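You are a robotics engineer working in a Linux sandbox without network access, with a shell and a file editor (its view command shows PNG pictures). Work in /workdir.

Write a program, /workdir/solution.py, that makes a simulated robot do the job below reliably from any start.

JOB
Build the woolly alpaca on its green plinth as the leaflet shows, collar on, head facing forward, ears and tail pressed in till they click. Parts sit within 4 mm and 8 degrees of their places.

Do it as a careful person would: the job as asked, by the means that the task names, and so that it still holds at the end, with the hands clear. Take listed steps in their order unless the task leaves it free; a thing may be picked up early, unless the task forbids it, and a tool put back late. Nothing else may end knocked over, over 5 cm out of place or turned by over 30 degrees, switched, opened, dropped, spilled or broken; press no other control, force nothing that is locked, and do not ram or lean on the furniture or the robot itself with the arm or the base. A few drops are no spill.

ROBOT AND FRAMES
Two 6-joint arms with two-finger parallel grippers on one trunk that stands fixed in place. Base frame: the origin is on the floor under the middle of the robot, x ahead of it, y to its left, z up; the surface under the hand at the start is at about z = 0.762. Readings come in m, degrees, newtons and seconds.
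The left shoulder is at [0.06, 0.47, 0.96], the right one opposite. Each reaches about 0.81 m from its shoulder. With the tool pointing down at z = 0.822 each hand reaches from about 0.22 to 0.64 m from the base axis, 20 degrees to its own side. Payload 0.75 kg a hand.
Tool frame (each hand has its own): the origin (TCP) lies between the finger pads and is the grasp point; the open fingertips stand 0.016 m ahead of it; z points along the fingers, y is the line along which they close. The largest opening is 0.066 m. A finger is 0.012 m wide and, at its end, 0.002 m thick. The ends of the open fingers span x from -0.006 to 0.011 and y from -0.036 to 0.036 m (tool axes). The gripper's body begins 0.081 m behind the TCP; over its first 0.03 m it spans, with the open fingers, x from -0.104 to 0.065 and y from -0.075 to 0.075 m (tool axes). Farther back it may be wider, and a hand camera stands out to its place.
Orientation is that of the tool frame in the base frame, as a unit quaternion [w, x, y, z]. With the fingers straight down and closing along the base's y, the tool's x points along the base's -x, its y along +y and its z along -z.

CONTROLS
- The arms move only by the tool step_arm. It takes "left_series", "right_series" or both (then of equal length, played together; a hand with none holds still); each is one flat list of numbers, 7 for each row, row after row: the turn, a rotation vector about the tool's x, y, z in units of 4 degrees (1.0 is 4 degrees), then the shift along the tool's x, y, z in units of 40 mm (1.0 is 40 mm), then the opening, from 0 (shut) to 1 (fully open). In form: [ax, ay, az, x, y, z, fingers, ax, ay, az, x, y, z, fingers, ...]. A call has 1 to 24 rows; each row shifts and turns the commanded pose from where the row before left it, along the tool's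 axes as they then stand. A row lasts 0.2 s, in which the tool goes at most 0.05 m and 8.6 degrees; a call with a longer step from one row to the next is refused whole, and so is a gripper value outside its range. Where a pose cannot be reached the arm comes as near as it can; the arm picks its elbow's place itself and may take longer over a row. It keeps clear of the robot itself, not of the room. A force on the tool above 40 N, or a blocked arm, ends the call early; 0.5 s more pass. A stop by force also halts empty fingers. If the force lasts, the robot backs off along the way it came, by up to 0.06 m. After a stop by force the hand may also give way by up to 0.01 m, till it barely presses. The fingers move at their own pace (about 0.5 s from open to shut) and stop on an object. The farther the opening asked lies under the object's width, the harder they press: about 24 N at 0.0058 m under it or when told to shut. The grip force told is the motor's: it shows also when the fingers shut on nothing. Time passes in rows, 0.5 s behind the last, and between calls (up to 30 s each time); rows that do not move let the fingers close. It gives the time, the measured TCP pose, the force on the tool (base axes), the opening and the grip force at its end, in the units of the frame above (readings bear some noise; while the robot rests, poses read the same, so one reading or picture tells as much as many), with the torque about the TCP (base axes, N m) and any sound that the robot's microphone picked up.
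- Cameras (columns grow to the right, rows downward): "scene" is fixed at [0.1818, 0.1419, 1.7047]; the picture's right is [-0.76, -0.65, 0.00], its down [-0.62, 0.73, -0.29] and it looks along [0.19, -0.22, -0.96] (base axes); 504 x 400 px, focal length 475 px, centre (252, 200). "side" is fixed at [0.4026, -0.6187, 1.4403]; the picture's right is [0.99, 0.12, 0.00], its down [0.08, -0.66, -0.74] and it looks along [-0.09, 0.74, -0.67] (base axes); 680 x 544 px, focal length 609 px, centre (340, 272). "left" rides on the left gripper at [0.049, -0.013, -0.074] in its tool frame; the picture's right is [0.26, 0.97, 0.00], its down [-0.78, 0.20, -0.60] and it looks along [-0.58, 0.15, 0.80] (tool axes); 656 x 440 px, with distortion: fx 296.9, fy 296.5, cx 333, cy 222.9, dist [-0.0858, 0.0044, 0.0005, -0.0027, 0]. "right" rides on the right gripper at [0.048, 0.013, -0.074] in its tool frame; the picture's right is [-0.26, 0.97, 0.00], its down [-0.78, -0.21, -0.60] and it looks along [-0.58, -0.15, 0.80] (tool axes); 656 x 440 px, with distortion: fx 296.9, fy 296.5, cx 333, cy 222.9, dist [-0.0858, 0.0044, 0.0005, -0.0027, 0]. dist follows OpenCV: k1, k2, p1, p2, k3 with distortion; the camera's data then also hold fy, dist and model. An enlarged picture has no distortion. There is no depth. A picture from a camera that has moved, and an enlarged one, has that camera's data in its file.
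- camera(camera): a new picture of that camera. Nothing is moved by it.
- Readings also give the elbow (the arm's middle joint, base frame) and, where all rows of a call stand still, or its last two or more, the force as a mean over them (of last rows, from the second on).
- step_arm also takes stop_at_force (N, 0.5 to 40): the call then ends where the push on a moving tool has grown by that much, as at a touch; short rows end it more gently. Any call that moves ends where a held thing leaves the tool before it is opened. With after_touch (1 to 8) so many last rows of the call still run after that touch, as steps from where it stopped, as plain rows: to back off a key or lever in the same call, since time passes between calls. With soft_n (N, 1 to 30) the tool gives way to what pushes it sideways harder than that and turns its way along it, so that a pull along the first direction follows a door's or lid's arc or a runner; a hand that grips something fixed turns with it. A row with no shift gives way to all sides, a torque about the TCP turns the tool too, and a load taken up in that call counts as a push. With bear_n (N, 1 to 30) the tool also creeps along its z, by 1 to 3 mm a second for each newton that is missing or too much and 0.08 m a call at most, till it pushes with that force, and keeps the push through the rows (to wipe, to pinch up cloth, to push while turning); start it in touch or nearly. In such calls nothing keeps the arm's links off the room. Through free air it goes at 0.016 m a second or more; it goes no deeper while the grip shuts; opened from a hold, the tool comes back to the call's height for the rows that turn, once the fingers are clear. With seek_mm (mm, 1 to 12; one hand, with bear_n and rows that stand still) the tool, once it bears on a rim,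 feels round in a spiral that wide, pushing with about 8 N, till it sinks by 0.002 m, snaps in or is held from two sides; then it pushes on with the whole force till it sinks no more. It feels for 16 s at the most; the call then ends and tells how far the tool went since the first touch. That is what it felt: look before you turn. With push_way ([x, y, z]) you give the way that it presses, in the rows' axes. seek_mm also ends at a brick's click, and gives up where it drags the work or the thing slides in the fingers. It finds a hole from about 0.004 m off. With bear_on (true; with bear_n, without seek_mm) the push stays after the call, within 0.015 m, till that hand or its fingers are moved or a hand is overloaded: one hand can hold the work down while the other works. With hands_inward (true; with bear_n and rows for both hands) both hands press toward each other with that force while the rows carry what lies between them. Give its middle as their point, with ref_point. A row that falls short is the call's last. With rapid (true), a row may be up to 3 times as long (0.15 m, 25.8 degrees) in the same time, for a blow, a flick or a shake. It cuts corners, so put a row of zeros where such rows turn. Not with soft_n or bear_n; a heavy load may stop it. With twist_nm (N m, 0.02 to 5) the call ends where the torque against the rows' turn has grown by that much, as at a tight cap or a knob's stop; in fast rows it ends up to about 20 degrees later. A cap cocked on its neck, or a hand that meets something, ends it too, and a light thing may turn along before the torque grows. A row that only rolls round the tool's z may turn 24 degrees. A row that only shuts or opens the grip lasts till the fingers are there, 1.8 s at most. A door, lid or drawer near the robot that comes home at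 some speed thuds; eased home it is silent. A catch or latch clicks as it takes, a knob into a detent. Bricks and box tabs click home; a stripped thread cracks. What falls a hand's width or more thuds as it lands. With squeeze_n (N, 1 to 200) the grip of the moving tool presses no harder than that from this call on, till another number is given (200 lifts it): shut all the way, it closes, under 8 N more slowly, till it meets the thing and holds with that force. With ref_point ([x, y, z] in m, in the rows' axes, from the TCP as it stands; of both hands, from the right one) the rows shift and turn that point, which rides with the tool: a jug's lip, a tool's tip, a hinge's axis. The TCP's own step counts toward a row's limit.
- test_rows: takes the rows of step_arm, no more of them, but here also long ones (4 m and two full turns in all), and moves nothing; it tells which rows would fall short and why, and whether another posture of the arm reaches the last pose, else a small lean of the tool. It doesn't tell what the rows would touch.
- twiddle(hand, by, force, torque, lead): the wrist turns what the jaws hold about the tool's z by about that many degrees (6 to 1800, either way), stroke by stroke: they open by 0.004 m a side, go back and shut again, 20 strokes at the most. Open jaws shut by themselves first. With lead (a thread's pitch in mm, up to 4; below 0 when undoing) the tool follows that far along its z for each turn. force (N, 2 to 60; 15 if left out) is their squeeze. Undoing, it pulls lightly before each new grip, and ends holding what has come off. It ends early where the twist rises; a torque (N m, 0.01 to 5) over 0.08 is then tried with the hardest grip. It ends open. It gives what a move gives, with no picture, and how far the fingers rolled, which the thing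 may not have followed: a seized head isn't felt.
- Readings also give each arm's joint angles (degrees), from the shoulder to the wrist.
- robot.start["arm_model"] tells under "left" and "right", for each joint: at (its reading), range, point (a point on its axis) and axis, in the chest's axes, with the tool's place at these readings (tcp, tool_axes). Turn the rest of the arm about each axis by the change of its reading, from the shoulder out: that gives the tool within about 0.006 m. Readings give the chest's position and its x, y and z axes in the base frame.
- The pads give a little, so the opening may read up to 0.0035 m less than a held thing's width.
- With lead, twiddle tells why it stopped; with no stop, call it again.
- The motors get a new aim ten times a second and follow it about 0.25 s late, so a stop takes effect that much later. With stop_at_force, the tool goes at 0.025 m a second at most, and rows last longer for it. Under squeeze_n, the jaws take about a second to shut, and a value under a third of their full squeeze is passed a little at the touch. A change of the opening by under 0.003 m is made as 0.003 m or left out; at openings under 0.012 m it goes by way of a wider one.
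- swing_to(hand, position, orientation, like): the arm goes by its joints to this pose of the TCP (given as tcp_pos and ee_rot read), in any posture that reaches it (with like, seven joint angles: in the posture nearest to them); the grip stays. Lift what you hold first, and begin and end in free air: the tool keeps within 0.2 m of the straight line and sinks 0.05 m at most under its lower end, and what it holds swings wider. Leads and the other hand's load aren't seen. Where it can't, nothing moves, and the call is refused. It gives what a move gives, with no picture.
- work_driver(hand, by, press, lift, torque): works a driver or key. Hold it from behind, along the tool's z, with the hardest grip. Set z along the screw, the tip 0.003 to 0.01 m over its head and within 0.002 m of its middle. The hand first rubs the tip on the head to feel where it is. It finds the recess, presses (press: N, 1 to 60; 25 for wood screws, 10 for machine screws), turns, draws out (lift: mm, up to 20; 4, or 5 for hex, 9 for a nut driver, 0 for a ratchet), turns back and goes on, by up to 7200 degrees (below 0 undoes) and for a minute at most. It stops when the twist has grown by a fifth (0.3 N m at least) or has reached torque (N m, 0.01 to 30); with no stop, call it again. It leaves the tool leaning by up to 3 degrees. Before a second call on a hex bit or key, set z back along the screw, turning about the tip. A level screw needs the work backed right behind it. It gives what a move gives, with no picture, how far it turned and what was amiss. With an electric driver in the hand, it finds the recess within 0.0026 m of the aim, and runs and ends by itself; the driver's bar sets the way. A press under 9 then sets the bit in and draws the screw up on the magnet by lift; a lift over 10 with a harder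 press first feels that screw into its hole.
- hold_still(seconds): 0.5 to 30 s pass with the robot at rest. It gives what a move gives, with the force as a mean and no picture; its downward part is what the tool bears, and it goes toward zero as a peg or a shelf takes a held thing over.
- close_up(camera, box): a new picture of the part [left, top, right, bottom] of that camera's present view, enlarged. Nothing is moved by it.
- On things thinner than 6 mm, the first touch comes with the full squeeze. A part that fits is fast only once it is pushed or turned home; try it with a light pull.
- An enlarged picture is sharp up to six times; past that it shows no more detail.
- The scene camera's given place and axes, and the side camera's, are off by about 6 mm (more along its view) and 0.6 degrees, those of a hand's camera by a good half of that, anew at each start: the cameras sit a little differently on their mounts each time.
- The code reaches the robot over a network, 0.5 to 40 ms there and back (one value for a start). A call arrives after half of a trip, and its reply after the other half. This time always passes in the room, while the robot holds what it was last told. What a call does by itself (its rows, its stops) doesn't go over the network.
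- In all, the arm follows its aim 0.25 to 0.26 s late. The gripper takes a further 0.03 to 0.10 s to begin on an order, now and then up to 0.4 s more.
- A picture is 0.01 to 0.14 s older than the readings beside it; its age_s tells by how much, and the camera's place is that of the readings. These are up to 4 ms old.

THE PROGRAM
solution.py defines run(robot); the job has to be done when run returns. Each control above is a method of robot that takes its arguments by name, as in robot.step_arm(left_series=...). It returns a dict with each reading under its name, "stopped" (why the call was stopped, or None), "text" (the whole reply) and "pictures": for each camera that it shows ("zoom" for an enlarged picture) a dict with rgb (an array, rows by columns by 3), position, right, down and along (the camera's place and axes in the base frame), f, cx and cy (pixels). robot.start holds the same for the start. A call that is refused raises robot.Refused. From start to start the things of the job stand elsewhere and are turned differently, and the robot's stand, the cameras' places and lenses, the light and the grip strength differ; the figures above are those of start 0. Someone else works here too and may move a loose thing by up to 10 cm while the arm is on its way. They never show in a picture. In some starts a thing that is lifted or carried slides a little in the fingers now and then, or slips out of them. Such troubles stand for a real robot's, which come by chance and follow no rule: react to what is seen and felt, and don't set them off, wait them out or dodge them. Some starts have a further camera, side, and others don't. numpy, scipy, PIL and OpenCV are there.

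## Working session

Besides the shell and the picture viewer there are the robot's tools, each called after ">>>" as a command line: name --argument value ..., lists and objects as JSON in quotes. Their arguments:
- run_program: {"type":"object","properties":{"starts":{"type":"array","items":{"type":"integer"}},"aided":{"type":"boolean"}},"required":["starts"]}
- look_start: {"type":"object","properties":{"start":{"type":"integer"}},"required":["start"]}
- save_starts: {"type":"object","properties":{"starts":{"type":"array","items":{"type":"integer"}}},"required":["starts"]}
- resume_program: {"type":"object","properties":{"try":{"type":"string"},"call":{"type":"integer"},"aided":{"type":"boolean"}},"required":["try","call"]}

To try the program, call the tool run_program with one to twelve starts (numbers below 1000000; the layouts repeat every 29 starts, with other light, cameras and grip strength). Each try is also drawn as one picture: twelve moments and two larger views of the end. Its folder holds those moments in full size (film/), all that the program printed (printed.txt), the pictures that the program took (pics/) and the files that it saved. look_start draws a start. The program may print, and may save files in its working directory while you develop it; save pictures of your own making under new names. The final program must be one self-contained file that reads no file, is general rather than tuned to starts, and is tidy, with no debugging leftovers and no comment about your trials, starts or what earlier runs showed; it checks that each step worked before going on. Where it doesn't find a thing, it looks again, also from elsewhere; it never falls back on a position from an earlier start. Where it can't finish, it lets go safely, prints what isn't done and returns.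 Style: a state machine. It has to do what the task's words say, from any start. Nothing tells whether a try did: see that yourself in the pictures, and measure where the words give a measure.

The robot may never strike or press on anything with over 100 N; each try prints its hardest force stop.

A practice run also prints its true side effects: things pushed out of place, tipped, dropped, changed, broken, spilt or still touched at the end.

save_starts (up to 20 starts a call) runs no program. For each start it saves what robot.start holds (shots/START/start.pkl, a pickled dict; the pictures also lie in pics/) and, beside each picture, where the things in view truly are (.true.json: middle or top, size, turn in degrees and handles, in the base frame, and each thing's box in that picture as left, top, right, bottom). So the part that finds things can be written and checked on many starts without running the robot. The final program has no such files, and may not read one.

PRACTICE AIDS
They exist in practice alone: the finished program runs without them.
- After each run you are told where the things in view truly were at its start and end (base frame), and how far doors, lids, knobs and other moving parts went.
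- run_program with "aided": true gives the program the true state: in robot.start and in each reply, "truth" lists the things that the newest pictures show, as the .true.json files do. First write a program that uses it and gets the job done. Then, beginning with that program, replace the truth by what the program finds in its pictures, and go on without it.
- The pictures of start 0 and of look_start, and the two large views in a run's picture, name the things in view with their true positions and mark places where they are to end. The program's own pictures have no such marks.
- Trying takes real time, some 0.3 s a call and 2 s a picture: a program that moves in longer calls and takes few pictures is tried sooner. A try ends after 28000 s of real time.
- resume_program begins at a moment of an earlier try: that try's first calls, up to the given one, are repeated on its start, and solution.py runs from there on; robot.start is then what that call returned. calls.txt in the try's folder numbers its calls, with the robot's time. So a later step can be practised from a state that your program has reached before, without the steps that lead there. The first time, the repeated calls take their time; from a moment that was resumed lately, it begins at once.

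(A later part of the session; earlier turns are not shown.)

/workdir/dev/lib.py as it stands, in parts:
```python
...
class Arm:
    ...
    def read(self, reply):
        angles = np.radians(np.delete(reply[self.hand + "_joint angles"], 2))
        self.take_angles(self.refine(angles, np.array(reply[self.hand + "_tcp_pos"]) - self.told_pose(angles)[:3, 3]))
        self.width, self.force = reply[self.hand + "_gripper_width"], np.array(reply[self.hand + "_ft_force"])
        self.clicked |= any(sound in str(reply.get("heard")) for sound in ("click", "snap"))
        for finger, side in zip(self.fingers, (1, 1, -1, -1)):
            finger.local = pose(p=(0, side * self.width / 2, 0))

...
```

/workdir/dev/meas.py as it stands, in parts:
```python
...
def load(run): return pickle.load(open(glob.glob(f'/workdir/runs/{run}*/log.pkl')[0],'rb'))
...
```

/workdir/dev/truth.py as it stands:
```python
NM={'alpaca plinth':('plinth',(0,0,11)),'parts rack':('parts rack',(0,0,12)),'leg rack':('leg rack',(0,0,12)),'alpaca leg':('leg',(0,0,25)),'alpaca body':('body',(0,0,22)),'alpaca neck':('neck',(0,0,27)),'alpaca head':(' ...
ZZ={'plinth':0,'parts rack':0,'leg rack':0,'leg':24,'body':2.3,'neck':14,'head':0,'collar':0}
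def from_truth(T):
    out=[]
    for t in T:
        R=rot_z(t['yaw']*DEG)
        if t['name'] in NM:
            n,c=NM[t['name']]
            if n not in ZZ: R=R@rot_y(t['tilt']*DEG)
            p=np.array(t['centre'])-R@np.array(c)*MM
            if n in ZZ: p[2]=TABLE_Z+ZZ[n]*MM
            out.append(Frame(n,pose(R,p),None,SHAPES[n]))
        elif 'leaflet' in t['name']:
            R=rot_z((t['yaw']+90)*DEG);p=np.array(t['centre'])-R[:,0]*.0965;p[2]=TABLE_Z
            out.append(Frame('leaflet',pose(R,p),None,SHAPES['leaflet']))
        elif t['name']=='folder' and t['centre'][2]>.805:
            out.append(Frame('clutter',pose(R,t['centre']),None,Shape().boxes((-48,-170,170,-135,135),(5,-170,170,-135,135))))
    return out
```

```bash
cd /workdir && grep "ear" runs/016_start6/trace.txt | cut -c1-200 | head -40; echo;  grep "ear" runs/016_start9/trace.txt | cut -c1-200 | head -50
```

```text
[16] locate ear 3 0.86 True [ 477. -250.  768.] tilt 84
[16] locate ear 3 0.66 True [ 417. -207.  768.] tilt 95
[16] study [16] *plinth=0.91 *body=0.88 *leg rack=0.88 *parts rack=0.76 *head=0.92 *collar=0.89 *neck=0.87 *tail=0.76 *ear=0.79 *ear=0.55 [-0.1  0.3 -0.1  0.2 -0.2 -0.1] [ -5.3 -18.7   0.2  -0.4   0.6
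[75] study [75] *plinth=0.90 *body=0.87 *leg rack=0.88 *parts rack=0.75 *head=0.92 *collar=0.90 *neck=0.85 *tail=0.73 *ear=0.82 [-0.  -0.1 -0.   0.1 -0.1 -0. ] [-0.  -0.1  0.   0.   0.  -0. ] 0.9s
[494] PLAN ear right to ear [ -5. -10.  32.] tilt 75 open 17 w 12 2.2s
[496] study [496] *ear=0.80 [-0.3  0.2  2.3 -6.   3.6 -0.5] 0.4s
[501] study [501] *ear=0.87 [ 0.1  0.   0.1 -0.2  0.1  0.1] 0.0s
[508] study [508] *ear=0.86 [-0.2 -0.4 -0.5  0.  -0.   0.1] 0.0s
[512] study [511, 512] *ear=0.85 [-0.1  0.1  0.   0.  -0.  -0.1] [ 0.9  0.2 -0.1  0.1 -0.1 -0. ] 0.1s
[516] study [515, 516] *ear=0.86 [ 0.  0.  0.  0. -0. -0.] [ 0.1  0.3 -0.1 -0.1 -0.   0. ] 0.1s
[549] study [548, 549] *ear=0.93 [-0.7  0.4  0.  -0.  -0.   0.8] [-0.9 -0.1  0.7  0.4  0.3  1. ] 0.1s
[549] RESULT ear True [-0.  0. -0.] 0.00 click True misses 0

[17] locate ear 3 0.92 True [287. -46. 775.] tilt 85
[17] locate ear 3 0.77 True [535.  51. 768.] tilt 99
[17] study [17] *plinth=0.91 *body=0.92 *leg rack=0.98 *parts rack=0.86 *head=0.92 *collar=0.85 *neck=0.90 *tail=0.73 *ear=0.91 *ear=0.64 [ 0.3  0.  -0.5 -1.1 -0.4 -0.1] [ 0.4  0.1  0.4  1.4  1.3 -0.3
[352] PLAN ear right to table [ 337. -190.  768.] tilt 90 open 34 w 12 2.6s
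[355] study [355] *ear=0.88 [ 1.5  0.9  5.4 -0.9  3.4  0.3] 0.0s
[356] PLAN ear right to table [ 337. -193.  768.] tilt -90 open 45 w 40 5.5s
[358] study [358] *ear=0.83 [-0.  -0.1  0.3  0.   0.  -1.6] 0.0s
[361] study [361] *ear=0.90 [-0.  -0.1  0.  -0.6  0.   0.2] 0.0s
[369] study [369] *ear=0.91 [ 0.2 -0.7  1.   0.  -0.5  1.4] 0.0s
[371] study [371] *ear=0.89 [ 0.  -0.1  0.1 -0.1  0.2  0.2] 0.0s
[382] study [382] *ear=0.85 [ 0.6 -0.1  0.4 -0.3  1.3 -1.7] 0.0s
[466] PLAN ear right to ear [ -5. -10.  32.] tilt 82 open 34 w 12 1.9s
[468] study [468] *ear=0.64 [ 0.   0.4 -0.3  0.3 -1.2  0. ] 0.3s
[471] study [471] *ear=0.83 [-0.7  0.1  0.1  0.3 -1.5 -0.3] 0.1s
[478] study [478] *ear=0.81 [-0.2 -0.9  5.2 -0.4  1.7  0.2] 0.2s
[482] study [481, 482] *ear=0.83 [-0.   0.2  0.  -0.  -0.   0. ] [-0.3  0.5  0.3  0.  -0.2  0. ] 0.1s
[486] study [485, 486] *ear=0.83 [-0.   0.1  0.  -0.  -0.   0. ] [-0.1  0.  -0.  -0.1  0.1 -0. ] 0.0s
[510] study [509, 510] *ear=0.95 [-0.7  0.3  0.   0.  -0.  -0.2] [-0.7  0.2  0.4  0.5  0.  -0.3] 0.1s
[510] RESULT ear True [-0. -0.  0.] 0.00 click True misses 0
[527] study [527] *plinth=0.89 *leg rack=0.98 *parts rack=0.83 *ear=0.61 [-0. -0. -0.  0.  0. -0.] [ 0.  -0.   0.2  0.9  0.9 -0.2] 0.6s
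[542] study [542] *plinth=0.89 *leg rack=0.98 *parts rack=0.85 *ear=0.60 [-0. -0. -0.  0.  0. -0.] [ 0.  -0.   0.1  0.4  0.4 -0.1] 0.4s
[557] study [557] *plinth=0.89 *leg rack=0.98 *parts rack=0.85 *ear=0.66 [ 0.  0. -0.  0.  0.  0.] [ 0.7 -0.4  1.3  4.7  4.6 -0.7] 0.6s
[572] study [572] *plinth=0.90 *leg rack=0.98 *parts rack=0.85 *ear=0.62 [ 0.  0. -0.  0.  0.  0.] [ 0.  -0.  -0.   0.2  0.2 -0.1] 0.4s
[587] study [587] *plinth=0.89 *leg rack=0.98 *parts rack=0.85 *ear=0.61 [ 0.  0. -0.  0.  0.  0.] [ 0.  -0.   0.   0.4  0.4 -0.1] 0.4s
[602] study [602] *plinth=0.91 *leg rack=0.98 *parts rack=0.85 *ear=0.60 [ 0.  0. -0.  0.  0.  0.] [ 0.  -0.  -0.   0.2  0.2 -0. ] 0.4s
[617] study [617] *plinth=0.90 *leg rack=0.98 *parts rack=0.85 *ear=0.64 [ 0.  0. -0.  0.  0.  0.] [ 0.9 -0.7  1.3  5.1  5.  -0.8] 0.7s
[632] study [632] *plinth=0.89 *leg rack=0.98 *parts rack=0.84 *ear=0.64 [ 0. -0. -0.  0.  0. -0.] [ 0.1 -0.   0.1  0.5  0.5 -0.2] 0.4s
[647] study [647] *plinth=0.90 *leg rack=0.98 *parts rack=0.85 *ear=0.63 [ 0. -0. -0.  0.  0. -0.] [ 0.1 -0.   0.1  0.3  0.3 -0.1] 0.6s
[662] study [662] *plinth=0.90 *leg rack=0.98 *parts rack=0.84 *ear=0.64 [ 0.  0. -0.  0.  0.  0.] [ 0.  -0.   0.1  0.2  0.2 -0. ] 0.6s
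[677] study [677] *plinth=0.91 *leg rack=0.98 *parts rack=0.85 *ear=0.63 [ 0.  0. -0.  0.  0.  0.] [ 0.  -0.   0.   0.1  0.1 -0. ] 0.6s
[692] study [692] *plinth=0.90 *leg rack=0.98 *parts rack=0.85 *ear=0.63 [ 0.  0. -0.  0. -0.  0.] [ 0.   0.   0.   0.1  0.1 -0. ] 0.9s
```

```bash
cd /workdir && cat dev/meas.py | head -12; cat > /tmp/a.py <<'E'
exec(open('/workdir/dev/rs.py').read())
L=load('016_start8')
for i,(n,k,r) in enumerate(L[40:101],41):
    if n=='step_arm' and 'left_series' in k: print(i,len(k['left_series'])//7,r['left_joint angles'],r['left_tcp_pos'],r['stopped'])
E
python3 /tmp/a.py; grep travel runs/016_start8/trace.txt | head -20
```

```text
import sys,pickle,glob;sys.path+=["/workdir","/workdir/dev"]
exec(compile(''.join(open(f).read() for f in sorted(glob.glob('/workdir/src/*.py'))),'/workdir/dev/lib.py','exec'))
np.set_printoptions(precision=2,suppress=True,linewidth=200)
def camT(p):
    R=np.array([p['right'],p['down'],p['along']]).T;U,_,V=np.linalg.svd(R);return pose(U@V,p['position'])
def load(run): return pickle.load(open(glob.glob(f'/workdir/runs/{run}*/log.pkl')[0],'rb'))
def overlay(shot,things,blockers,sc=2,crop=True,matches=None):
    im=cv2.resize(shot.rgb[:,:,::-1],None,fx=sc,fy=sc,interpolation=cv2.INTER_CUBIC).copy();U=[]
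    for t in things:
        s=edge_samples(shot,t,Solids(blockers),3,600)
        if not len(s.points): continue
        u,_,n=shot.normals(apply(t.world,s.points),s.tangents@t.world[:3,:3].T);u=(u+.5)*sc-.5;U.append(u)
60 24 [-24.3, -68.1, 0.0, 147.1, -0.1, 99.9, -10.9] [0.0984, 0.4876, 0.9846] None
61 2 [-24.6, -68.3, 0.0, 147.4, -0.1, 99.9, -11.2] [0.0975, 0.4874, 0.9833] None
[16] travel left [50. 35. 48.  5. 86. -3.] err [-0.2  0.3 -0.  -0.2 -0.1  0.1] 0.1s
[18] travel left [ 41.  22.  90.  22.  45. -71.] err [-0.  -0.1  0.3 -0.3 -0.2  0.1] 0.0s
[20] travel left [50. 23. 88. 10. 41. 24.] err [-0.1  0.1 -0.2  0.3 -0.1 -0.2] 0.0s
[22] travel left [43. 57. 16. 18. 97. 66.] err [-0.   0.7 -1.8  0.2  0.4  0.5] 0.0s
[24] travel left [ 53.  21.  77.  -8.  61. -54.] err [-0.1 -0.   0.2 -0.  -0.3  0.2] 0.0s
[26] travel left [46. 19. 82. 18. 56. 39.] err [ 0.2 -0.  -0.1 -0.3  0.1 -0. ] 0.0s
[29] travel right [43. 17. 77.  5. 75. -5.] err [-0.2  0.2  0.1  0.2  0.2 -0.1] 0.0s
[31] travel right [34. 30. 65. 24. 77. 39.] err [-0.1 -0.1  0.3  0.2 -0.  -0.3] 0.0s
[33] travel right [ 56.   5. 117. -22.  24.  73.] err [ 0.   0.2 -0.1  0.4  0.2 -0.2] 0.0s
[35] travel right [ 45.  13. 101.   3.  40. -37.] err [-0.1 -0.1  0.2  0.  -0.3  0.1] 0.0s
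[37] travel right [ 56.  39.  48. -15.  88. -60.] err [-0.  -0.5  0.8  0.1 -0.6  0. ] 0.0s
[39] travel right [45. 39. 51.  4. 84. -8.] err [-0.1  0.3  0.1  0.   0.1 -0.1] 0.0s
[42] travel right [63. 48. 55. -4. 44. 16.] err [ 0.3 -0.1  0.3 -0.4 -0.1  0.4] 0.2s
[61] travel left [ 31.  50.  54.  44.  67. -82.] err [ -55.9 -117.9   93.8  -44.3   33.2   71.1] 1.3s
[62] travel right [ 42.  31.  89. -20.  31.  45.] err [-0.1 -0.   0.1 -0.  -0.   0.1] 0.2s
[87] travel right [58. 54. 44. -1. 49.  9.] err [ 0.   0.1 -0.4  0.   0.2 -0.2] 0.1s
[106] travel right [58. 54. 44. -1. 49.  9.] err [-0.1 -0.1  0.2  0.2 -0.2  0.1] 0.0s
[113] travel right [58. 54. 44. -1. 49.  9.] err [-0.1  0.3 -0.2  0.1  0.2 -0.3] 0.0s
[118] travel right [58. 54. 44. -1. 49.  9.] err [-0.1 -0.2  0.4  0.1 -0.3 -0.2] 0.0s
[123] travel right [58. 54. 44. -1. 49.  9.] err [ 0.  -0.2  0.2 -0.3  0.1  0.2] 0.0s
```

```bash
cd /workdir && cat src/a_geometry.py | sed -n 1,325p
```

```text
import itertools
import math
from collections import Counter, namedtuple
from enum import Enum, auto
from functools import cached_property, lru_cache

import cv2
import numpy as np
from scipy.spatial import ConvexHull

cv2.setNumThreads(1)

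MM = 1e-3
DEG = math.pi / 180
TABLE_Z = 0.762
UP = np.array([0.0, 0.0, 1.0])
HANDS = ("left", "right")


# ----------------------------------------------------------------------------------------------
# Rigid transforms
# ----------------------------------------------------------------------------------------------

def rot_x(a):
    c, s = math.cos(a), math.sin(a)
    return np.array([[1, 0, 0], [0, c, -s], [0, s, c]])


def rot_y(a):
    c, s = math.cos(a), math.sin(a)
    return np.array([[c, 0, s], [0, 1, 0], [-s, 0, c]])


def rot_z(a):
    c, s = math.cos(a), math.sin(a)
    return np.array([[c, -s, 0], [s, c, 0], [0, 0, 1]])


def rot_exp(v):
    return cv2.Rodrigues(np.array(v, float))[0]


def rot_log(R):
    v = 0.5 * np.array([R[2, 1] - R[1, 2], R[0, 2] - R[2, 0], R[1, 0] - R[0, 1]])
    s, c = norm(v), 0.5 * (R[0, 0] + R[1, 1] + R[2, 2] - 1)
    if s < 1e-4:
        return v if c > 0 else cv2.Rodrigues(np.array(R, float))[0].ravel()
    return v * (math.atan2(s, c) / s)


def rot_between(a, b):
    """The shortest turn that takes direction a to direction b."""
    axis = cross(a, b)
    return rot_exp(unit(axis) * math.atan2(norm(axis), float(np.dot(a, b))))


def norm(v):
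    return math.sqrt(float(np.dot(v, v)))


def unit(v):
    return np.asarray(v, float) / max(norm(v), 1e-12)


def cross(a, b):
    return np.array([a[1] * b[2] - a[2] * b[1], a[2] * b[0] - a[0] * b[2], a[0] * b[1] - a[1] * b[0]])


def skew(v):
    return np.array([[0, -v[2], v[1]], [v[2], 0, -v[0]], [-v[1], v[0], 0]])


def angle_between(a, b):
    return math.atan2(norm(cross(a, b)), float(np.dot(a, b)))


def heading(v):
    return math.atan2(v[1], v[0])


def wrap(a, period=2 * math.pi):
    return (a + period / 2) % period - period / 2


def pose(R=None, p=(0, 0, 0)):
    T = np.eye(4)
    if R is not None:
        T[:3, :3] = R
    T[:3, 3] = p
    return T


def inverse(T):
    return pose(T[:3, :3].T, -T[:3, :3].T @ T[:3, 3])


def apply(T, points):
    return np.asarray(points, float) @ T[:3, :3].T + T[:3, 3]


def shifted(T, d):
    return pose(T[:3, :3], T[:3, 3] + d)


def nudged(T, twist):
    """T shifted by twist[:3] and turned about its own origin by twist[3:], in its parent's axes."""
    return pose(rot_exp(twist[3:]) @ T[:3, :3], T[:3, 3] + twist[:3])


def twist_between(A, B):
    """The twist that nudges A to B."""
    return np.concatenate([B[:3, 3] - A[:3, 3], rot_log(B[:3, :3] @ A[:3, :3].T)])


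def spread(shift_mm, turn_deg, pivot=None):
    """A twist's covariance; the turns are about pivot (measured from the origin) if one is given."""
    sigma = np.concatenate([np.broadcast_to(shift_mm, 3) * MM, np.broadcast_to(turn_deg, 3) * DEG])
    A = np.eye(6)
    if pivot is not None:
        A[:3, 3:] = skew(pivot)
    return A @ np.diag(sigma ** 2) @ A.T


class Frame:
    """A rigid thing, placed relative to its parent or, without one, in the base frame."""

    def __init__(self, name, local=None, parent=None, shape=None):
        self.name, self.parent, self.shape = name, parent, shape
        self.local = np.eye(4) if local is None else local

    @property
    def world(self):
        return self.local if self.parent is None else self.parent.world @ self.local

    def chain(self):
        return [self] if self.parent is None else [self] + self.parent.chain()

    def hang_on(self, parent):
        world = self.world
        self.parent = parent
        self.local = world if parent is None else inverse(parent.world) @ world

    def state(self):
        return self.local

    def displace(self, state, change):
        self.local = nudged(state, change)

    def change_from(self, state):
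        return twist_between(state, self.local)

    def lever(self, point):
        """The twist about the point, in base axes, that each of this frame's six unknowns makes."""
        axes = np.eye(3) if self.parent is None else self.parent.world[:3, :3]
        matrix = np.zeros((6, 6))
        matrix[:3, :3] = matrix[3:, 3:] = axes
        matrix[:3, 3:] = skew(self.world[:3, 3] - point) @ axes
        return matrix


# ----------------------------------------------------------------------------------------------
# Shapes: edges to look for and convex pieces that hide them (built in millimetres)
# ----------------------------------------------------------------------------------------------

ANY_EDGE, HUE_EDGE, DARK_INSIDE = range(3)
WHITE, WOOD, GREEN, RED = range(4)
Piece = namedtuple("Piece", "normals offsets centre radius facets")


def outline(half_x, half_y, radius, steps):
    """A rounded rectangle, counterclockwise."""
    points = []
    for k, (sx, sy) in enumerate(((1, 1), (-1, 1), (-1, -1), (1, -1))):
        a = (k + np.linspace(0, 1, steps + 1)) * math.pi / 2
        points.append(np.c_[sx * (half_x - radius) + radius * np.cos(a),
                            sy * (half_y - radius) + radius * np.sin(a)])
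    return np.vstack(points)


def ring_points(rings, steps, place):
    """Rings are (z, radius) or (z, half_x, half_y, corner radius)."""
    layers = []
    for z, *size in rings:
        flat = outline(*(size * 3 if len(size) == 1 else size), steps)
        layers.append(np.c_[flat, np.full(len(flat), z)])
    layers = np.array(layers)
    distinct = np.abs(layers - np.roll(layers, 1, axis=1)).max(axis=(0, 2)) > 1e-6
    return apply(np.eye(4) if place is None else place, layers[:, distinct]) * MM


def circle(radius, z, count=8):
    return [(radius * math.cos(a), radius * math.sin(a), z) for a in np.arange(count) * 2 * math.pi / count]


def convex_piece(points):
    hull = ConvexHull(points)
    planes = hull.equations[np.unique(np.round(hull.equations, 5), axis=0, return_index=True)[1]]
    centre = (points.min(0) + points.max(0)) / 2
    return Piece(planes[:, :3], planes[:, 3], centre, np.linalg.norm(points - centre, axis=1).max(),
                 points[hull.simplices])


class Shape:
    """Each edge is a row: start, end, the normals of its two faces, sharp, cue, tolerance."""

    def __init__(self):
        self.edges, self.pieces, self.clouds = np.zeros((0, 15)), [], {}
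        self.swatches, self.tints = np.zeros((0, 3)), np.zeros(0, int)

    def paint(self, tint, points):
        """Notes points that show the tint wherever they can be seen."""
        points = np.reshape(points, (-1, 3))
        self.swatches = np.vstack([self.swatches, points * MM])
        self.tints = np.append(self.tints, [tint] * len(points))
        return self

    def add_edges(self, start, end, first, second, sharp, cue, tolerance):
        start, end, first, second = (np.reshape(v, (-1, 3)) for v in (start, end, first, second))
        rows = np.c_[start, end, first, second, np.tile([sharp, cue, tolerance * MM], (len(start), 1))]
        self.edges = np.vstack([self.edges, rows])

    def block(self, rings, place=None):
        self.pieces.append(convex_piece(ring_points(rings, 3, place).reshape(-1, 3)))
        return self

    def boxes(self, *slices):
        """A convex piece through slices (z, low x, high x, low y, high y)."""
        corners = [(x, y, z) for z, *span in slices for x in span[:2] for y in span[2:]]
        self.pieces.append(convex_piece(np.array(corners, float) * MM))
        return self

    @cached_property
    def corners(self):
        return np.unique(np.vstack([piece.facets.reshape(-1, 3) for piece in self.pieces]), axis=0)

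    def cloud(self, spacing):
        """Points all over the surface, about spacing millimetres apart, the outermost preferred."""
        if spacing not in self.clouds:
            found = []
            for piece in self.pieces:
                points = []
                for facet in piece.facets:
                    steps = 1 + int(2 * np.ptp(facet, axis=0).max() / (spacing * MM))
                    shares = np.array([(i, j, steps - i - j) for i in range(steps + 1) for j in range(steps + 1 - i)])
                    points.append(shares @ facet / steps)
                points = np.vstack(points)
                points = points[np.argsort(-np.linalg.norm(points - piece.centre, axis=1))]
                cells = np.floor((points - piece.centre) / (spacing * MM))
                found.append(points[np.unique(cells, axis=0, return_index=True)[1]])
            self.clouds[spacing] = np.vstack(found)
        return self.clouds[spacing]

    def solid(self, rings, place=None, creases=(), unseen=(), cue=ANY_EDGE, tolerance=0.1):
        """A convex solid through rings of rising z; creases and unseen list rings by their index."""
        P = ring_points(rings, 10, place)
        Q = np.roll(P, -1, axis=1)
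        sides = np.cross(Q[1:] - P[:-1], P[1:] - Q[:-1])
        sides /= np.maximum(np.linalg.norm(sides, axis=2, keepdims=True), 1e-15)
        cap = np.broadcast_to(UP if place is None else place[:3, 2], P[:1].shape)
        faces = np.concatenate([-cap, sides, cap])
        for k in range(len(rings)):
            if k not in unseen:
                self.add_edges(P[k], Q[k], faces[k], faces[k + 1], k in creases,
                               cue, tolerance)
        self.add_edges(P[:-1], P[1:], np.roll(sides, 1, axis=1), sides, False, cue, tolerance)
        return self.block(rings, place)

    def hole(self, x, y, z, half, chamfer, square=False):
        """A chamfered hole in a top face."""
        rings = [(z - d, h, h, 0 if square else h) for d, h in ((chamfer, half), (0, half + chamfer))]
        P = ring_points(rings, 4, pose(p=(x, y, 0)))
        Q = np.roll(P, -1, axis=1)
        inward = -np.cross(Q[1] - P[0], P[1] - Q[0])
        inward /= np.linalg.norm(inward, axis=1, keepdims=True)
        top = np.broadcast_to(UP, P[1].shape)
        self.add_edges(P[1], Q[1], top, top, True, ANY_EDGE, 0.15)
        self.add_edges(P[0], Q[0], inward, inward, 2, DARK_INSIDE, 0.1)
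        return self


class Solids:
    """The convex pieces of some things, where these stand now."""

    def __init__(self, things):
        self.planes, spheres = [], []
        for thing in things:
            T = thing.world
            for piece in thing.shape.pieces:
                normals = T[:3, :3] @ piece.normals.T
                self.planes.append((normals, piece.offsets - T[:3, 3] @ normals))
                spheres.append((*apply(T, piece.centre), piece.radius))
        spheres = np.reshape(spheres, (-1, 4))
        self.centres, self.radii = spheres[:, :3], spheres[:, 3]

    def hide(self, points, eye, margin=-0.35 * MM):
        """Which points cannot be seen from the eye; the camera's own housing doesn't count."""
        out = np.zeros(len(points), bool)
        rays, centres = points - eye, self.centres - eye
        lengths = np.linalg.norm(rays, axis=1)[:, None]
        along = rays @ centres.T / lengths
        nearest = np.clip(along, 0, lengths)
        crossed = (centres ** 2).sum(1) + nearest * (nearest - 2 * along) < (self.radii + abs(margin)) ** 2
        for k in np.nonzero(crossed.any(0))[0]:
            near = np.nonzero(crossed[:, k] & ~out)[0]
            normals, offsets = self.planes[k]
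            rate = rays[near] @ normals
            cut = (margin - offsets - eye @ normals) / np.where(np.abs(rate) < 1e-12, 1e-12, rate)
            enter = np.maximum(np.where(rate < 0, cut, 0).max(1), 0.02 / lengths[near, 0])
            leave = np.where(rate >= 0, cut, 1).min(1, initial=1)
            out[near[enter < leave]] = True
        return out

    def distances(self, points, horizon):
        """How far, at least, each point is from every piece; no more than the horizon."""
        out = np.full(len(points), horizon)
        gaps = np.maximum(np.maximum(points.min(0) - self.centres, self.centres - points.max(0)), 0)
        close = np.nonzero(np.linalg.norm(gaps, axis=1) < self.radii + horizon)[0]
        centres = self.centres[close]
        within = ((points ** 2).sum(1)[:, None] - 2 * points @ centres.T
                  < (self.radii[close] + horizon) ** 2 - (centres ** 2).sum(1))
        for k in np.nonzero(within.any(0))[0]:
            near = np.nonzero(within[:, k])[0]
            normals, offsets = self.planes[close[k]]
            out[near] = np.minimum(out[near], (points[near] @ normals + offsets).max(1))
        return out
```

```bash
cd /workdir && cat src/b_vision.py
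```

```text
# ----------------------------------------------------------------------------------------------
# Fitting shapes to pictures
# ----------------------------------------------------------------------------------------------

Samples = namedtuple("Samples", "points tangents cues tolerances")
SHAPE_ERROR = spread(0.12, 0.2)


def project(lens, T, points):
    """Pixels and depths of points (base frame) for a camera at T."""
    local = (np.reshape(points, (-1, 3)) - T[:3, 3]) @ T[:3, :3]
    flat = local[:, :2] / np.maximum(local[:, 2:], 1e-3)
    if "dist" in lens:
        k1, k2, p1, p2 = lens["dist"][:4]
        x, y = flat.T
        r2 = np.minimum(x * x + y * y, 3.0)
        gain = 1 + k1 * r2 + k2 * r2 * r2
        flat = np.c_[x * gain + 2 * p1 * x * y + p2 * (r2 + 2 * x * x),
                     y * gain + 2 * p2 * x * y + p1 * (r2 + 2 * y * y)]
    return flat * (lens["f"], lens.get("fy", lens["f"])) + (lens["cx"] - 0.5, lens["cy"] - 0.5), local[:, 2]


def edge_field(colours):
    """For each pixel, how much of an edge it is (0 to 200), and in which of 16 directions."""
    dx, dy = (cv2.Sobel(colours, cv2.CV_32F, *order, scale=0.125) for order in ((1, 0), (0, 1)))
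    xx, xy, yy, total = (cv2.transform(v, np.ones((1, 3), np.float32)) for v in (dx * dx, dx * dy, dy * dy, colours))
    size, angle = cv2.cartToPolar(xx - yy, 2 * xy)
    size, level = np.sqrt(size), cv2.blur(total, (7, 7)) / 1.73 + 40
    strength = np.clip(((size - 0.6 * cv2.blur(size, (9, 9))) / level - 0.003) / 0.012, 0, 1)
    return np.array([strength * 200, angle * (8 / math.pi) % 16], np.uint8)


class Shot:
    """One picture, with the frame of the camera that took it."""

    def __init__(self, picture, camera):
        self.camera, self.rgb = camera, np.ascontiguousarray(picture["rgb"])
        self.lens, self.focal = {k: v for k, v in picture.items() if k != "rgb"}, picture["f"]
        self.size = np.array(self.rgb.shape[1::-1])
        self.smooth = cv2.GaussianBlur(self.rgb.astype(np.float32), (0, 0), 0.9)

    def project(self, points):
        return project(self.lens, self.camera.world, points)

    def shows(self, points, margin=3):
        pixels, depth = self.project(points)
        return (depth > 0.02) & (pixels > margin).all(1) & (pixels < self.size - 1 - margin).all(1)

    def colours(self, pixels):
        grid = np.asarray(pixels, np.float32)
        return cv2.remap(self.smooth, grid, None, cv2.INTER_LINEAR, borderMode=cv2.BORDER_REPLICATE)

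    @cached_property
    def edge_maps(self):
        """At half size, how plainly an edge runs in each of eight directions."""
        strength, sector = np.concatenate([edge_field(self.smooth[max(top - 8, 0):top + 208])[:, 8 * (top > 0):][:, :200]
                                           for top in range(0, self.size[1], 200)], axis=1)
        maps = []
        for k in range(8):
            gain = np.zeros(256, np.uint8)
            gain[(2 * k + np.arange(-2, 2)) % 16] = 170, 255, 255, 170
            found = cv2.dilate(cv2.multiply(strength, cv2.LUT(sector, gain), scale=1 / 255), np.ones((3, 3)))
            maps.append(cv2.GaussianBlur(cv2.resize(found, None, fx=0.5, fy=0.5, interpolation=cv2.INTER_AREA),
                                         (0, 0), 0.7))
        clutter = (np.sum(maps, axis=0, dtype=np.uint16) // 12).astype(np.uint8)
        return np.array([cv2.subtract(found, clutter) for found in maps])

    @cached_property
    def tint_maps(self):
        """At half size, where the picture is white, wooden, green and red. The wood tells the colour cast."""
        logs = np.log(cv2.resize(self.smooth, None, fx=0.5, fy=0.5, interpolation=cv2.INTER_AREA) + 4)
        level, red, blue = logs[..., 1], logs[..., 0] - logs[..., 1], logs[..., 2] - logs[..., 1]
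        wood = (red > 0.06) & (red < 0.45) & (blue - red < -0.35)
        if wood.mean() > 0.05:
            red, blue = red + 0.21 - np.median(red[wood]), blue - 0.33 - np.median(blue[wood])
        bright = level > (np.median(level[wood]) if wood.any() else 4.8) - 0.25
        return 200 * np.array([(np.abs(red) < 0.25) & (blue - red > -0.25) & bright,
                               (red > 0.05) & (red < 0.5) & (blue - red < -0.38),
                               (red < -0.2) & (blue < -0.15), red > 0.6], np.uint8)

    def on_level(self, pixels, z):
        """The points at height z that an undistorted picture shows at the pixels."""
        C = self.camera.world
        flat = (np.reshape(pixels, (-1, 2)) + 0.5 - (self.lens["cx"], self.lens["cy"])) / self.focal
        rays = np.c_[flat, np.ones(len(flat))] @ C[:3, :3].T
        return C[:3, 3] + rays * ((z - C[2, 3]) / np.minimum(rays[:, 2:], -0.05))

    def normals(self, points, tangents):
        """Pixels of edge points, their depths, and the edges' normals in the picture."""
        pixels, depth = self.project(points)
        along = self.project(points + 1e-4 * tangents)[0] - pixels
        along /= np.maximum(np.linalg.norm(along, axis=1, keepdims=True), 1e-12)
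        return pixels, depth, np.c_[-along[:, 1], along[:, 0]]


def edge_samples(shot, thing, solids, spacing=5.0, most=220, margin=3):
    """Points on the thing's edges that the shot should show, in the thing's own frame.

    Vague edges get fewer. The tangents run so that the normal in the picture points out of the outline."""
    T, eye = thing.world, shot.camera.world[:3, 3]
    edges = thing.shape.edges
    to_eye = apply(inverse(T), eye) - edges[:, :3]
    to_eye /= np.linalg.norm(to_eye, axis=1, keepdims=True)
    first, second = (np.einsum("ij,ij->i", to_eye, edges[:, k:k + 3]) for k in (6, 9))
    rim = (first > 0) != (second > 0)
    seen = rim | ((edges[:, 12] > 0) & (np.minimum(first, second) > 0.12))
    edges, flip = edges[seen], (rim & (first > 0))[seen]
    span = edges[:, 3:6] - edges[:, :3]
    depth = max(norm(eye - T[:3, 3]), 0.04)
    lengths = np.linalg.norm(np.cross(span, to_eye[seen]), axis=1) * shot.focal / depth
    lengths *= np.minimum(0.45 * MM / edges[:, 14], 1)
    ends = np.cumsum(lengths)
    if not len(ends):
        return Samples(np.zeros((0, 3)), np.zeros((0, 3)), np.zeros(0, int), np.zeros(0))
    step = max(min(spacing, 1.1 * MM * shot.focal / depth), ends[-1] / (2 * most))
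    marks = np.arange(step / 2, ends[-1], step)
    k = np.searchsorted(ends, marks)
    points = edges[k, 3:6] - span[k] * ((ends[k] - marks) / lengths[k])[:, None]
    tangents = span[k] / np.linalg.norm(span[k], axis=1, keepdims=True) * np.where(flip[k], -1, 1)[:, None]
    keep = np.nonzero(shot.shows(apply(T, points), margin))[0]
    lifted = apply(T, points[keep] + np.outer(edges[k[keep], 12] == 2, UP) * 1.2 * MM)
    keep = keep[~solids.hide(lifted, eye)]
    if len(keep) > most:
        keep = keep[np.linspace(0, len(keep) - 1, most).astype(int)]
    return Samples(points[keep], tangents[keep], edges[k[keep], 13].astype(int), edges[k[keep], 14])


def edge_candidates(shot, pixels, normals, cues, reach, keep=4):
    """The strongest edges across each sample: their offsets in pixels and their merits (0 to 1)."""
    steps = np.arange(-reach - 2, reach + 3, dtype=np.float32)
    line = pixels[:, None] + steps[None, :, None] * normals[:, None]
    along = 1.3 * np.c_[normals[:, 1], -normals[:, 0]][:, None]
    before, middle, after = (shot.colours(line + k * along) for k in (-1, 0, 1))
    colour = (before + middle + after) / 3
    slope = (colour[:, 2:] - colour[:, :-2]) / 2
    colour = colour[:, 1:-1]
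    level = np.sqrt((colour * colour).sum(2))
    size = np.sqrt((slope * slope).sum(2))
    aslant = np.sqrt(((after - before)[:, 1:-1] ** 2).sum(2)) / 2.6
    brighter = (slope * colour).sum(2) / (level + 1e-3)
    hue = np.sqrt(np.maximum(size * size - brighter * brighter, 0))
    strength = np.choose(cues[:, None], [np.hypot(size, 2 * hue), 5 * hue, brighter]) * (aslant < 0.6 * size)
    strength = (strength / (level + 40))[:, 1:-1]
    low, peak, high = size[:, :-2], size[:, 1:-1], size[:, 2:]
    merit = np.where((peak > low) & (peak >= high), np.clip((strength - 0.008) / 0.04, 0, None), 0)
    offsets = steps[2:-2] + 0.5 * (low - high) / np.minimum(low - 2 * peak + high, -1e-6)
    best = np.argsort(-merit, axis=1)[:, :keep]
    merit = np.take_along_axis(merit, best, 1)
    return np.take_along_axis(offsets, best, 1), merit / (0.5 + merit)


def direction_bins(normals):
    return np.round(np.arctan2(normals[:, 1], normals[:, 0]) * (8 / math.pi)).astype(int) % 8


def slide(maps, layers, pixels, low, high):
    """The mean of maps[layer] at the pixels (half size), for each shift from low to high."""
    height, width = maps.shape[1:]
    total = np.zeros((high[1] - low[1] + 1, high[0] - low[0] + 1), np.uint16)
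    for layer, (x, y) in zip(layers, (np.round(pixels / 2 - 0.25).astype(int) + low).tolist()):
        x0, y0, x1, y1 = max(x, 0), max(y, 0), min(x + total.shape[1], width), min(y + total.shape[0], height)
        if x0 < x1 and y0 < y1:
            total[y0 - y:y1 - y, x0 - x:x1 - x] += maps[layer, y0:y1, x0:x1]
    return total.astype(np.float32) / (200 * max(len(pixels), 1))


class Match:
    """The samples of one thing in one shot, with the edges found near them."""

    def __init__(self, shot, thing, solids):
        self.shot, self.thing = shot, thing
        self.samples = edge_samples(shot, thing, solids)
        self.count = len(self.samples.points)
        T = thing.world
        self.pixels, depth, self.normals = shot.normals(apply(T, self.samples.points),
                                                        self.samples.tangents @ T[:3, :3].T)
        self.sigma = np.hypot(0.4, self.samples.tolerances * shot.focal / np.maximum(depth, 0.02))
        self.offsets = self.merits = None
        self.agree, self.blur = 0.0, 0.5

    def search(self, reach):
        self.offsets, self.merits = edge_candidates(self.shot, self.pixels, self.normals, self.samples.cues, reach)

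    def jacobian(self):
        """How far each sample has moved across its edge, and how it moves with a twist of the thing."""
        T, C = self.thing.world, self.shot.camera.world
        points = apply(T, self.samples.points)
        pixels, depth = self.shot.project(points)
        across = self.normals @ C[:3, :2].T
        slant = np.einsum("ij,ij->i", across, points - C[:3, 3]) / depth
        gradient = (across - slant[:, None] * C[:3, 2]) * (self.shot.focal / depth)[:, None]
        moved = np.einsum("ij,ij->i", pixels - self.pixels, self.normals)
        return moved, np.hstack([gradient, np.cross(points - T[:3, 3], gradient)])

    def pull(self):
        """Information and gradient for a twist of the thing; each sample is drawn to the edges near it."""
        moved, jacobian = self.jacobian()
        gaps = self.offsets - moved[:, None]
        draw = self.merits * np.exp(-0.5 * (gaps / np.hypot(1.5 * self.sigma, self.blur)[:, None]) ** 2)
        total = draw.sum(1)
        self.agree = float(np.mean(np.minimum(total / 0.3, 1)))
        weights = min(0.3, 14 / self.count) / (total + 0.08) / (self.sigma ** 2 + 0.25 * self.blur ** 2)
        information = jacobian.T @ (jacobian * (weights * total)[:, None])
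        soften = np.linalg.inv(np.eye(6) + information @ SHAPE_ERROR)
        return soften @ information, soften @ (jacobian.T @ (weights * (draw * gaps).sum(1)))


class Belief:
    """The joint uncertainty of all frames whose place is estimated."""

    def __init__(self):
        self.slots, self.covariance = {}, np.zeros((0, 0))

    def restart(self, frame, covariance):
        if frame not in self.slots:
            self.slots[frame] = np.arange(6) + len(self.covariance)
            self.covariance = np.pad(self.covariance, (0, 6))
        self.fade(frame, 0.0, covariance)

    def fade(self, frame, keep, covariance):
        """Keeps that share of the frame's error, and adds a new one."""
        slot = self.slots[frame]
        self.covariance[slot] *= keep
        self.covariance[:, slot] *= keep
        self.covariance[np.ix_(slot, slot)] += covariance

    def loosen(self, frame, covariance):
        self.fade(frame, 1.0, covariance)


class Fit:
    """Moves things and cameras, as far as the belief lets them, till the things' edges lie on the shots'.

    It ends by keep(), which the belief learns from, or by undo()."""

    def __init__(self, belief, shots, things, blockers, only=None):
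        self.belief, self.shots, self.things, self.blockers = belief, shots, things, blockers
        chains = [f for leaf in things + [s.camera for s in shots] for f in leaf.chain()]
        self.frames = only or [f for f in dict.fromkeys(chains) if f in belief.slots]
        self.states = [f.state() for f in self.frames]
        self.slots = np.concatenate([belief.slots[f] for f in self.frames])
        self.prior = belief.covariance[np.ix_(self.slots, self.slots)]
        self.change = np.zeros(len(self.slots))
        self.information, self.drive = np.zeros_like(self.prior), np.zeros_like(self.change)
        self.matches = []

    def jump(self, change):
        self.change = change
        for k, (frame, state) in enumerate(zip(self.frames, self.states)):
            frame.displace(state, change[6 * k:6 * k + 6])

    def resume(self):
        """Goes on from wherever the frames have been put meanwhile."""
        self.change = np.concatenate([f.change_from(state) for f, state in zip(self.frames, self.states)])
        return self

    def sample(self):
        solids = Solids(self.blockers)
        self.matches = [m for m in (Match(s, t, solids) for s in self.shots for t in self.things) if m.count >= 5]
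        for match in self.matches:
            moved, moving, origin = match.thing.chain(), match.shot.camera.chain(), match.thing.world[:3, 3]
            signs = [(f in moved) - (f in moving) for f in self.frames]
            match.lever = np.hstack([sign * f.lever(origin) if sign else np.zeros((6, 6))
                                     for f, sign in zip(self.frames, signs)])

    def step(self, gain=1.0):
        self.information = np.zeros_like(self.prior)
        gradient = np.zeros_like(self.change)
        for match in self.matches:
            information, pull = match.pull()
            self.information += gain * match.lever.T @ information @ match.lever
            gradient += gain * match.lever.T @ pull
        self.drive = np.linalg.solve(np.eye(len(gradient)) + self.information @ self.prior,
                                     gradient + self.information @ self.change)
        self.jump(self.prior @ self.drive)

    def doubt(self, match):
        """How far, in pixels, the match's edges may be from where the belief had them."""
        jacobian = match.jacobian()[1]
        return math.sqrt(np.mean(np.sum(jacobian @ (match.lever @ self.prior @ match.lever.T) * jacobian, axis=1)))

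    def lock_on(self, span):
        """Takes up the common shift in the first shot, up to span pixels, that suits the things best."""
        self.sample()
        self.matches = [m for m in self.matches if m.shot is self.shots[0]]
        if not self.matches:
            return self
        pixels, normals = np.vstack([m.pixels for m in self.matches]), np.vstack([m.normals for m in self.matches])
        some, half = slice(None, None, 1 + len(pixels) // 300), int(span / 2) + 1
        score = slide(self.shots[0].edge_maps, direction_bins(normals[some]), pixels[some], (-half,) * 2, (half,) * 2)
        steps = np.arange(-half, half + 1) / half
        shift = 2.0 * (np.array(cv2.minMaxLoc(score * (1 - 0.15 * np.add.outer(steps ** 2, steps ** 2)))[3]) - half)
        for match in self.matches:
            match.offsets, match.merits, match.blur = (match.normals @ shift)[:, None], np.ones((match.count, 1)), 1e3
        self.step(1e5)
        return self

    def run(self, widest=9.0):
        """Draws in from blurs of at most widest pixels."""
        self.sample()
        blurs = {(m.shot, m.thing): min(max(self.doubt(m), 1.5), widest) for m in self.matches}
        while True:
            last = max(blurs.values(), default=0) <= 2.0
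            for match in self.matches:
                match.blur = blurs.get((match.shot, match.thing), 1.5)
                match.search(int(2 * match.blur + 2))
            for _ in range(4 if last else 3):
                self.step()
                for match in self.matches:
                    match.blur = max(0.68 * match.blur, 0.5)
            if last:
                return self
            blurs = {key: max(0.36 * blur, 1.5) for key, blur in blurs.items()}
            self.sample()

    def seen(self, thing=None):
        return sum(m.count for m in self.matches if thing in (None, m.thing))

    def agreement(self, thing=None):
        return sum(m.agree * m.count for m in self.matches if thing in (None, m.thing)) / (self.seen(thing) + 3)

    def strain(self):
        """The squared distance from the belief, in standard deviations."""
        return float(self.change @ self.drive)

    def undo(self):
        self.jump(np.zeros_like(self.change))

    def keep(self):
        belief = self.belief
        shared = belief.covariance[:, self.slots]
        change = shared @ self.drive
        for frame, slot in belief.slots.items():
            if frame not in self.frames:
                frame.displace(frame.state(), change[slot])
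        gain = np.linalg.solve(np.eye(len(self.slots)) + self.information @ self.prior, self.information)
        covariance = belief.covariance - shared @ gain @ shared.T
        belief.covariance = (covariance + covariance.T) / 2
```

```bash
cd /workdir && sed -n 58,64p runs/016_start8/calls.txt | cut -c1-600; cat > /tmp/a.py <<'E'
exec(open('/workdir/dev/rs.py').read())
L=load('016_start8')
for i in (59,60):
    n,k,r=L[i]; print({a:b for a,b in r.items() if a!='truth' and not a.startswith('right')})
    print(np.array(k['left_series']).reshape(-1,7))
E
python3 /tmp/a.py
```

```text
58 106.3 s step_arm
59 106.3 s close_up
60 109.5 s step_arm
61 110.3 s step_arm
62 113.2 s step_arm
63 113.2 s close_up
64 113.3 s close_up
{'stopped': None, 'clock': 109.5, 'left_tcp_pos': [0.0984, 0.4876, 0.9846], 'left_ee_rot': [0.009, -0.117, 0.993, 0.004], 'left_ft_force': [1.2, 0.8, 1.3], 'left_moment': [0.02, -0.08, 0.02], 'left_gripper_width': 0.066, 'left_grip_force': 0.0, 'left_joint angles': [-24.3, -68.1, 0.0, 147.1, -0.1, 99.9, -10.9], 'left_elbow': [-0.174, 0.3651, 1.1271], 'left hand out of reach, approached as far as the arm can': "row 5 (row 5: the arm would meet the robot's body; short by 0.004 m and 0.0 degrees)", "left joints allow a turn about the tool's z of": [0.0, 0.0], 'chest position': [0.0001, -0.0, 0.9601], 'chest axes': [[1.0, 0.0, 0.0], [0.0, 1.0, 0.0], [0.0, 0.0, 1.0]]}
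[[ 0.01 -0.08  0.02 -0.03 -0.01 -0.    1.  ]
 [-0.01  0.01 -0.5   0.48  0.01  0.28  1.  ]
 [-0.02  0.03 -0.99  0.87 -0.01  0.64  1.  ]
 [-0.02  0.02 -1.    0.77 -0.04  0.75  1.  ]
 [-0.02  0.02 -1.01  0.65 -0.07  0.85  1.  ]
 [ 0.46 -0.26  1.13 -0.3  -0.14 -0.15  1.  ]
 [ 0.62 -0.31  1.73 -0.57 -0.18 -0.37  1.  ]
 [ 0.62 -0.34  1.72 -0.64 -0.16 -0.32  1.  ]
 [ 0.63 -0.37  1.71 -0.71 -0.13 -0.27  1.  ]
 [ 0.63 -0.41  1.71 -0.77 -0.1  -0.19  1.  ]
 [ 0.63 -0.44  1.7  -0.83 -0.05 -0.11  1.  ]
 [ 0.63 -0.48  1.69 -0.89  0.01 -0.01  1.  ]
 [ 0.63 -0.52  1.67 -0.92  0.07  0.1   1.  ]
 [ 0.62 -0.57  1.66 -0.94  0.14  0.23  1.  ]
 [ 0.6  -0.62  1.65 -0.95  0.21  0.38  1.  ]
 [ 0.57 -0.65  1.6  -0.9   0.27  0.52  1.  ]
 [ 0.51 -0.65  1.5  -0.8   0.31  0.64  1.  ]
 [ 0.45 -0.65  1.4  -0.69  0.33  0.75  1.  ]
 [ 0.39 -0.64  1.3  -0.58  0.33  0.85  1.  ]
 [ 0.34 -0.62  1.22 -0.46  0.3   0.92  1.  ]
 [ 0.52 -0.13  0.75 -0.35  0.23  0.99  1.  ]
 [ 0.6   0.03  0.59 -0.27  0.14  1.03  1.  ]
 [ 0.55  0.    0.58 -0.22  0.08  1.05  1.  ]
 [ 0.53  0.    0.56 -0.18 -0.    1.06  1.  ]]
{'stopped': None, 'clock': 110.3, 'left_tcp_pos': [0.0975, 0.4874, 0.9833], 'left_ee_rot': [0.008, -0.118, 0.993, 0.004], 'left_ft_force': [2.0, 0.5, 1.4], 'left_moment': [0.02, -0.01, 0.01], 'left_gripper_width': 0.066, 'left_grip_force': 0.1, 'left_joint angles': [-24.6, -68.3, 0.0, 147.4, -0.1, 99.9, -11.2], 'left_elbow': [-0.173, 0.3631, 1.1261], 'left hand out of reach, approached as far as the arm can': "row 1 (row 1: the arm would meet the robot's body; short by 0.025 m and 2.0 degrees)", "left joints allow a turn about the tool's z of": [0.0, 0.0], 'chest position': [0.0001, -0.0, 0.9601], 'chest axes': [[1.0, 0.0, 0.0], [0.0, 1.0, 0.0], [0.0, 0.0, 1.0]]}
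[[ 0.31  0.    0.33 -0.08 -0.03  0.64  1.  ]
 [ 0.16  0.    0.16 -0.04 -0.02  0.32  1.  ]]
```

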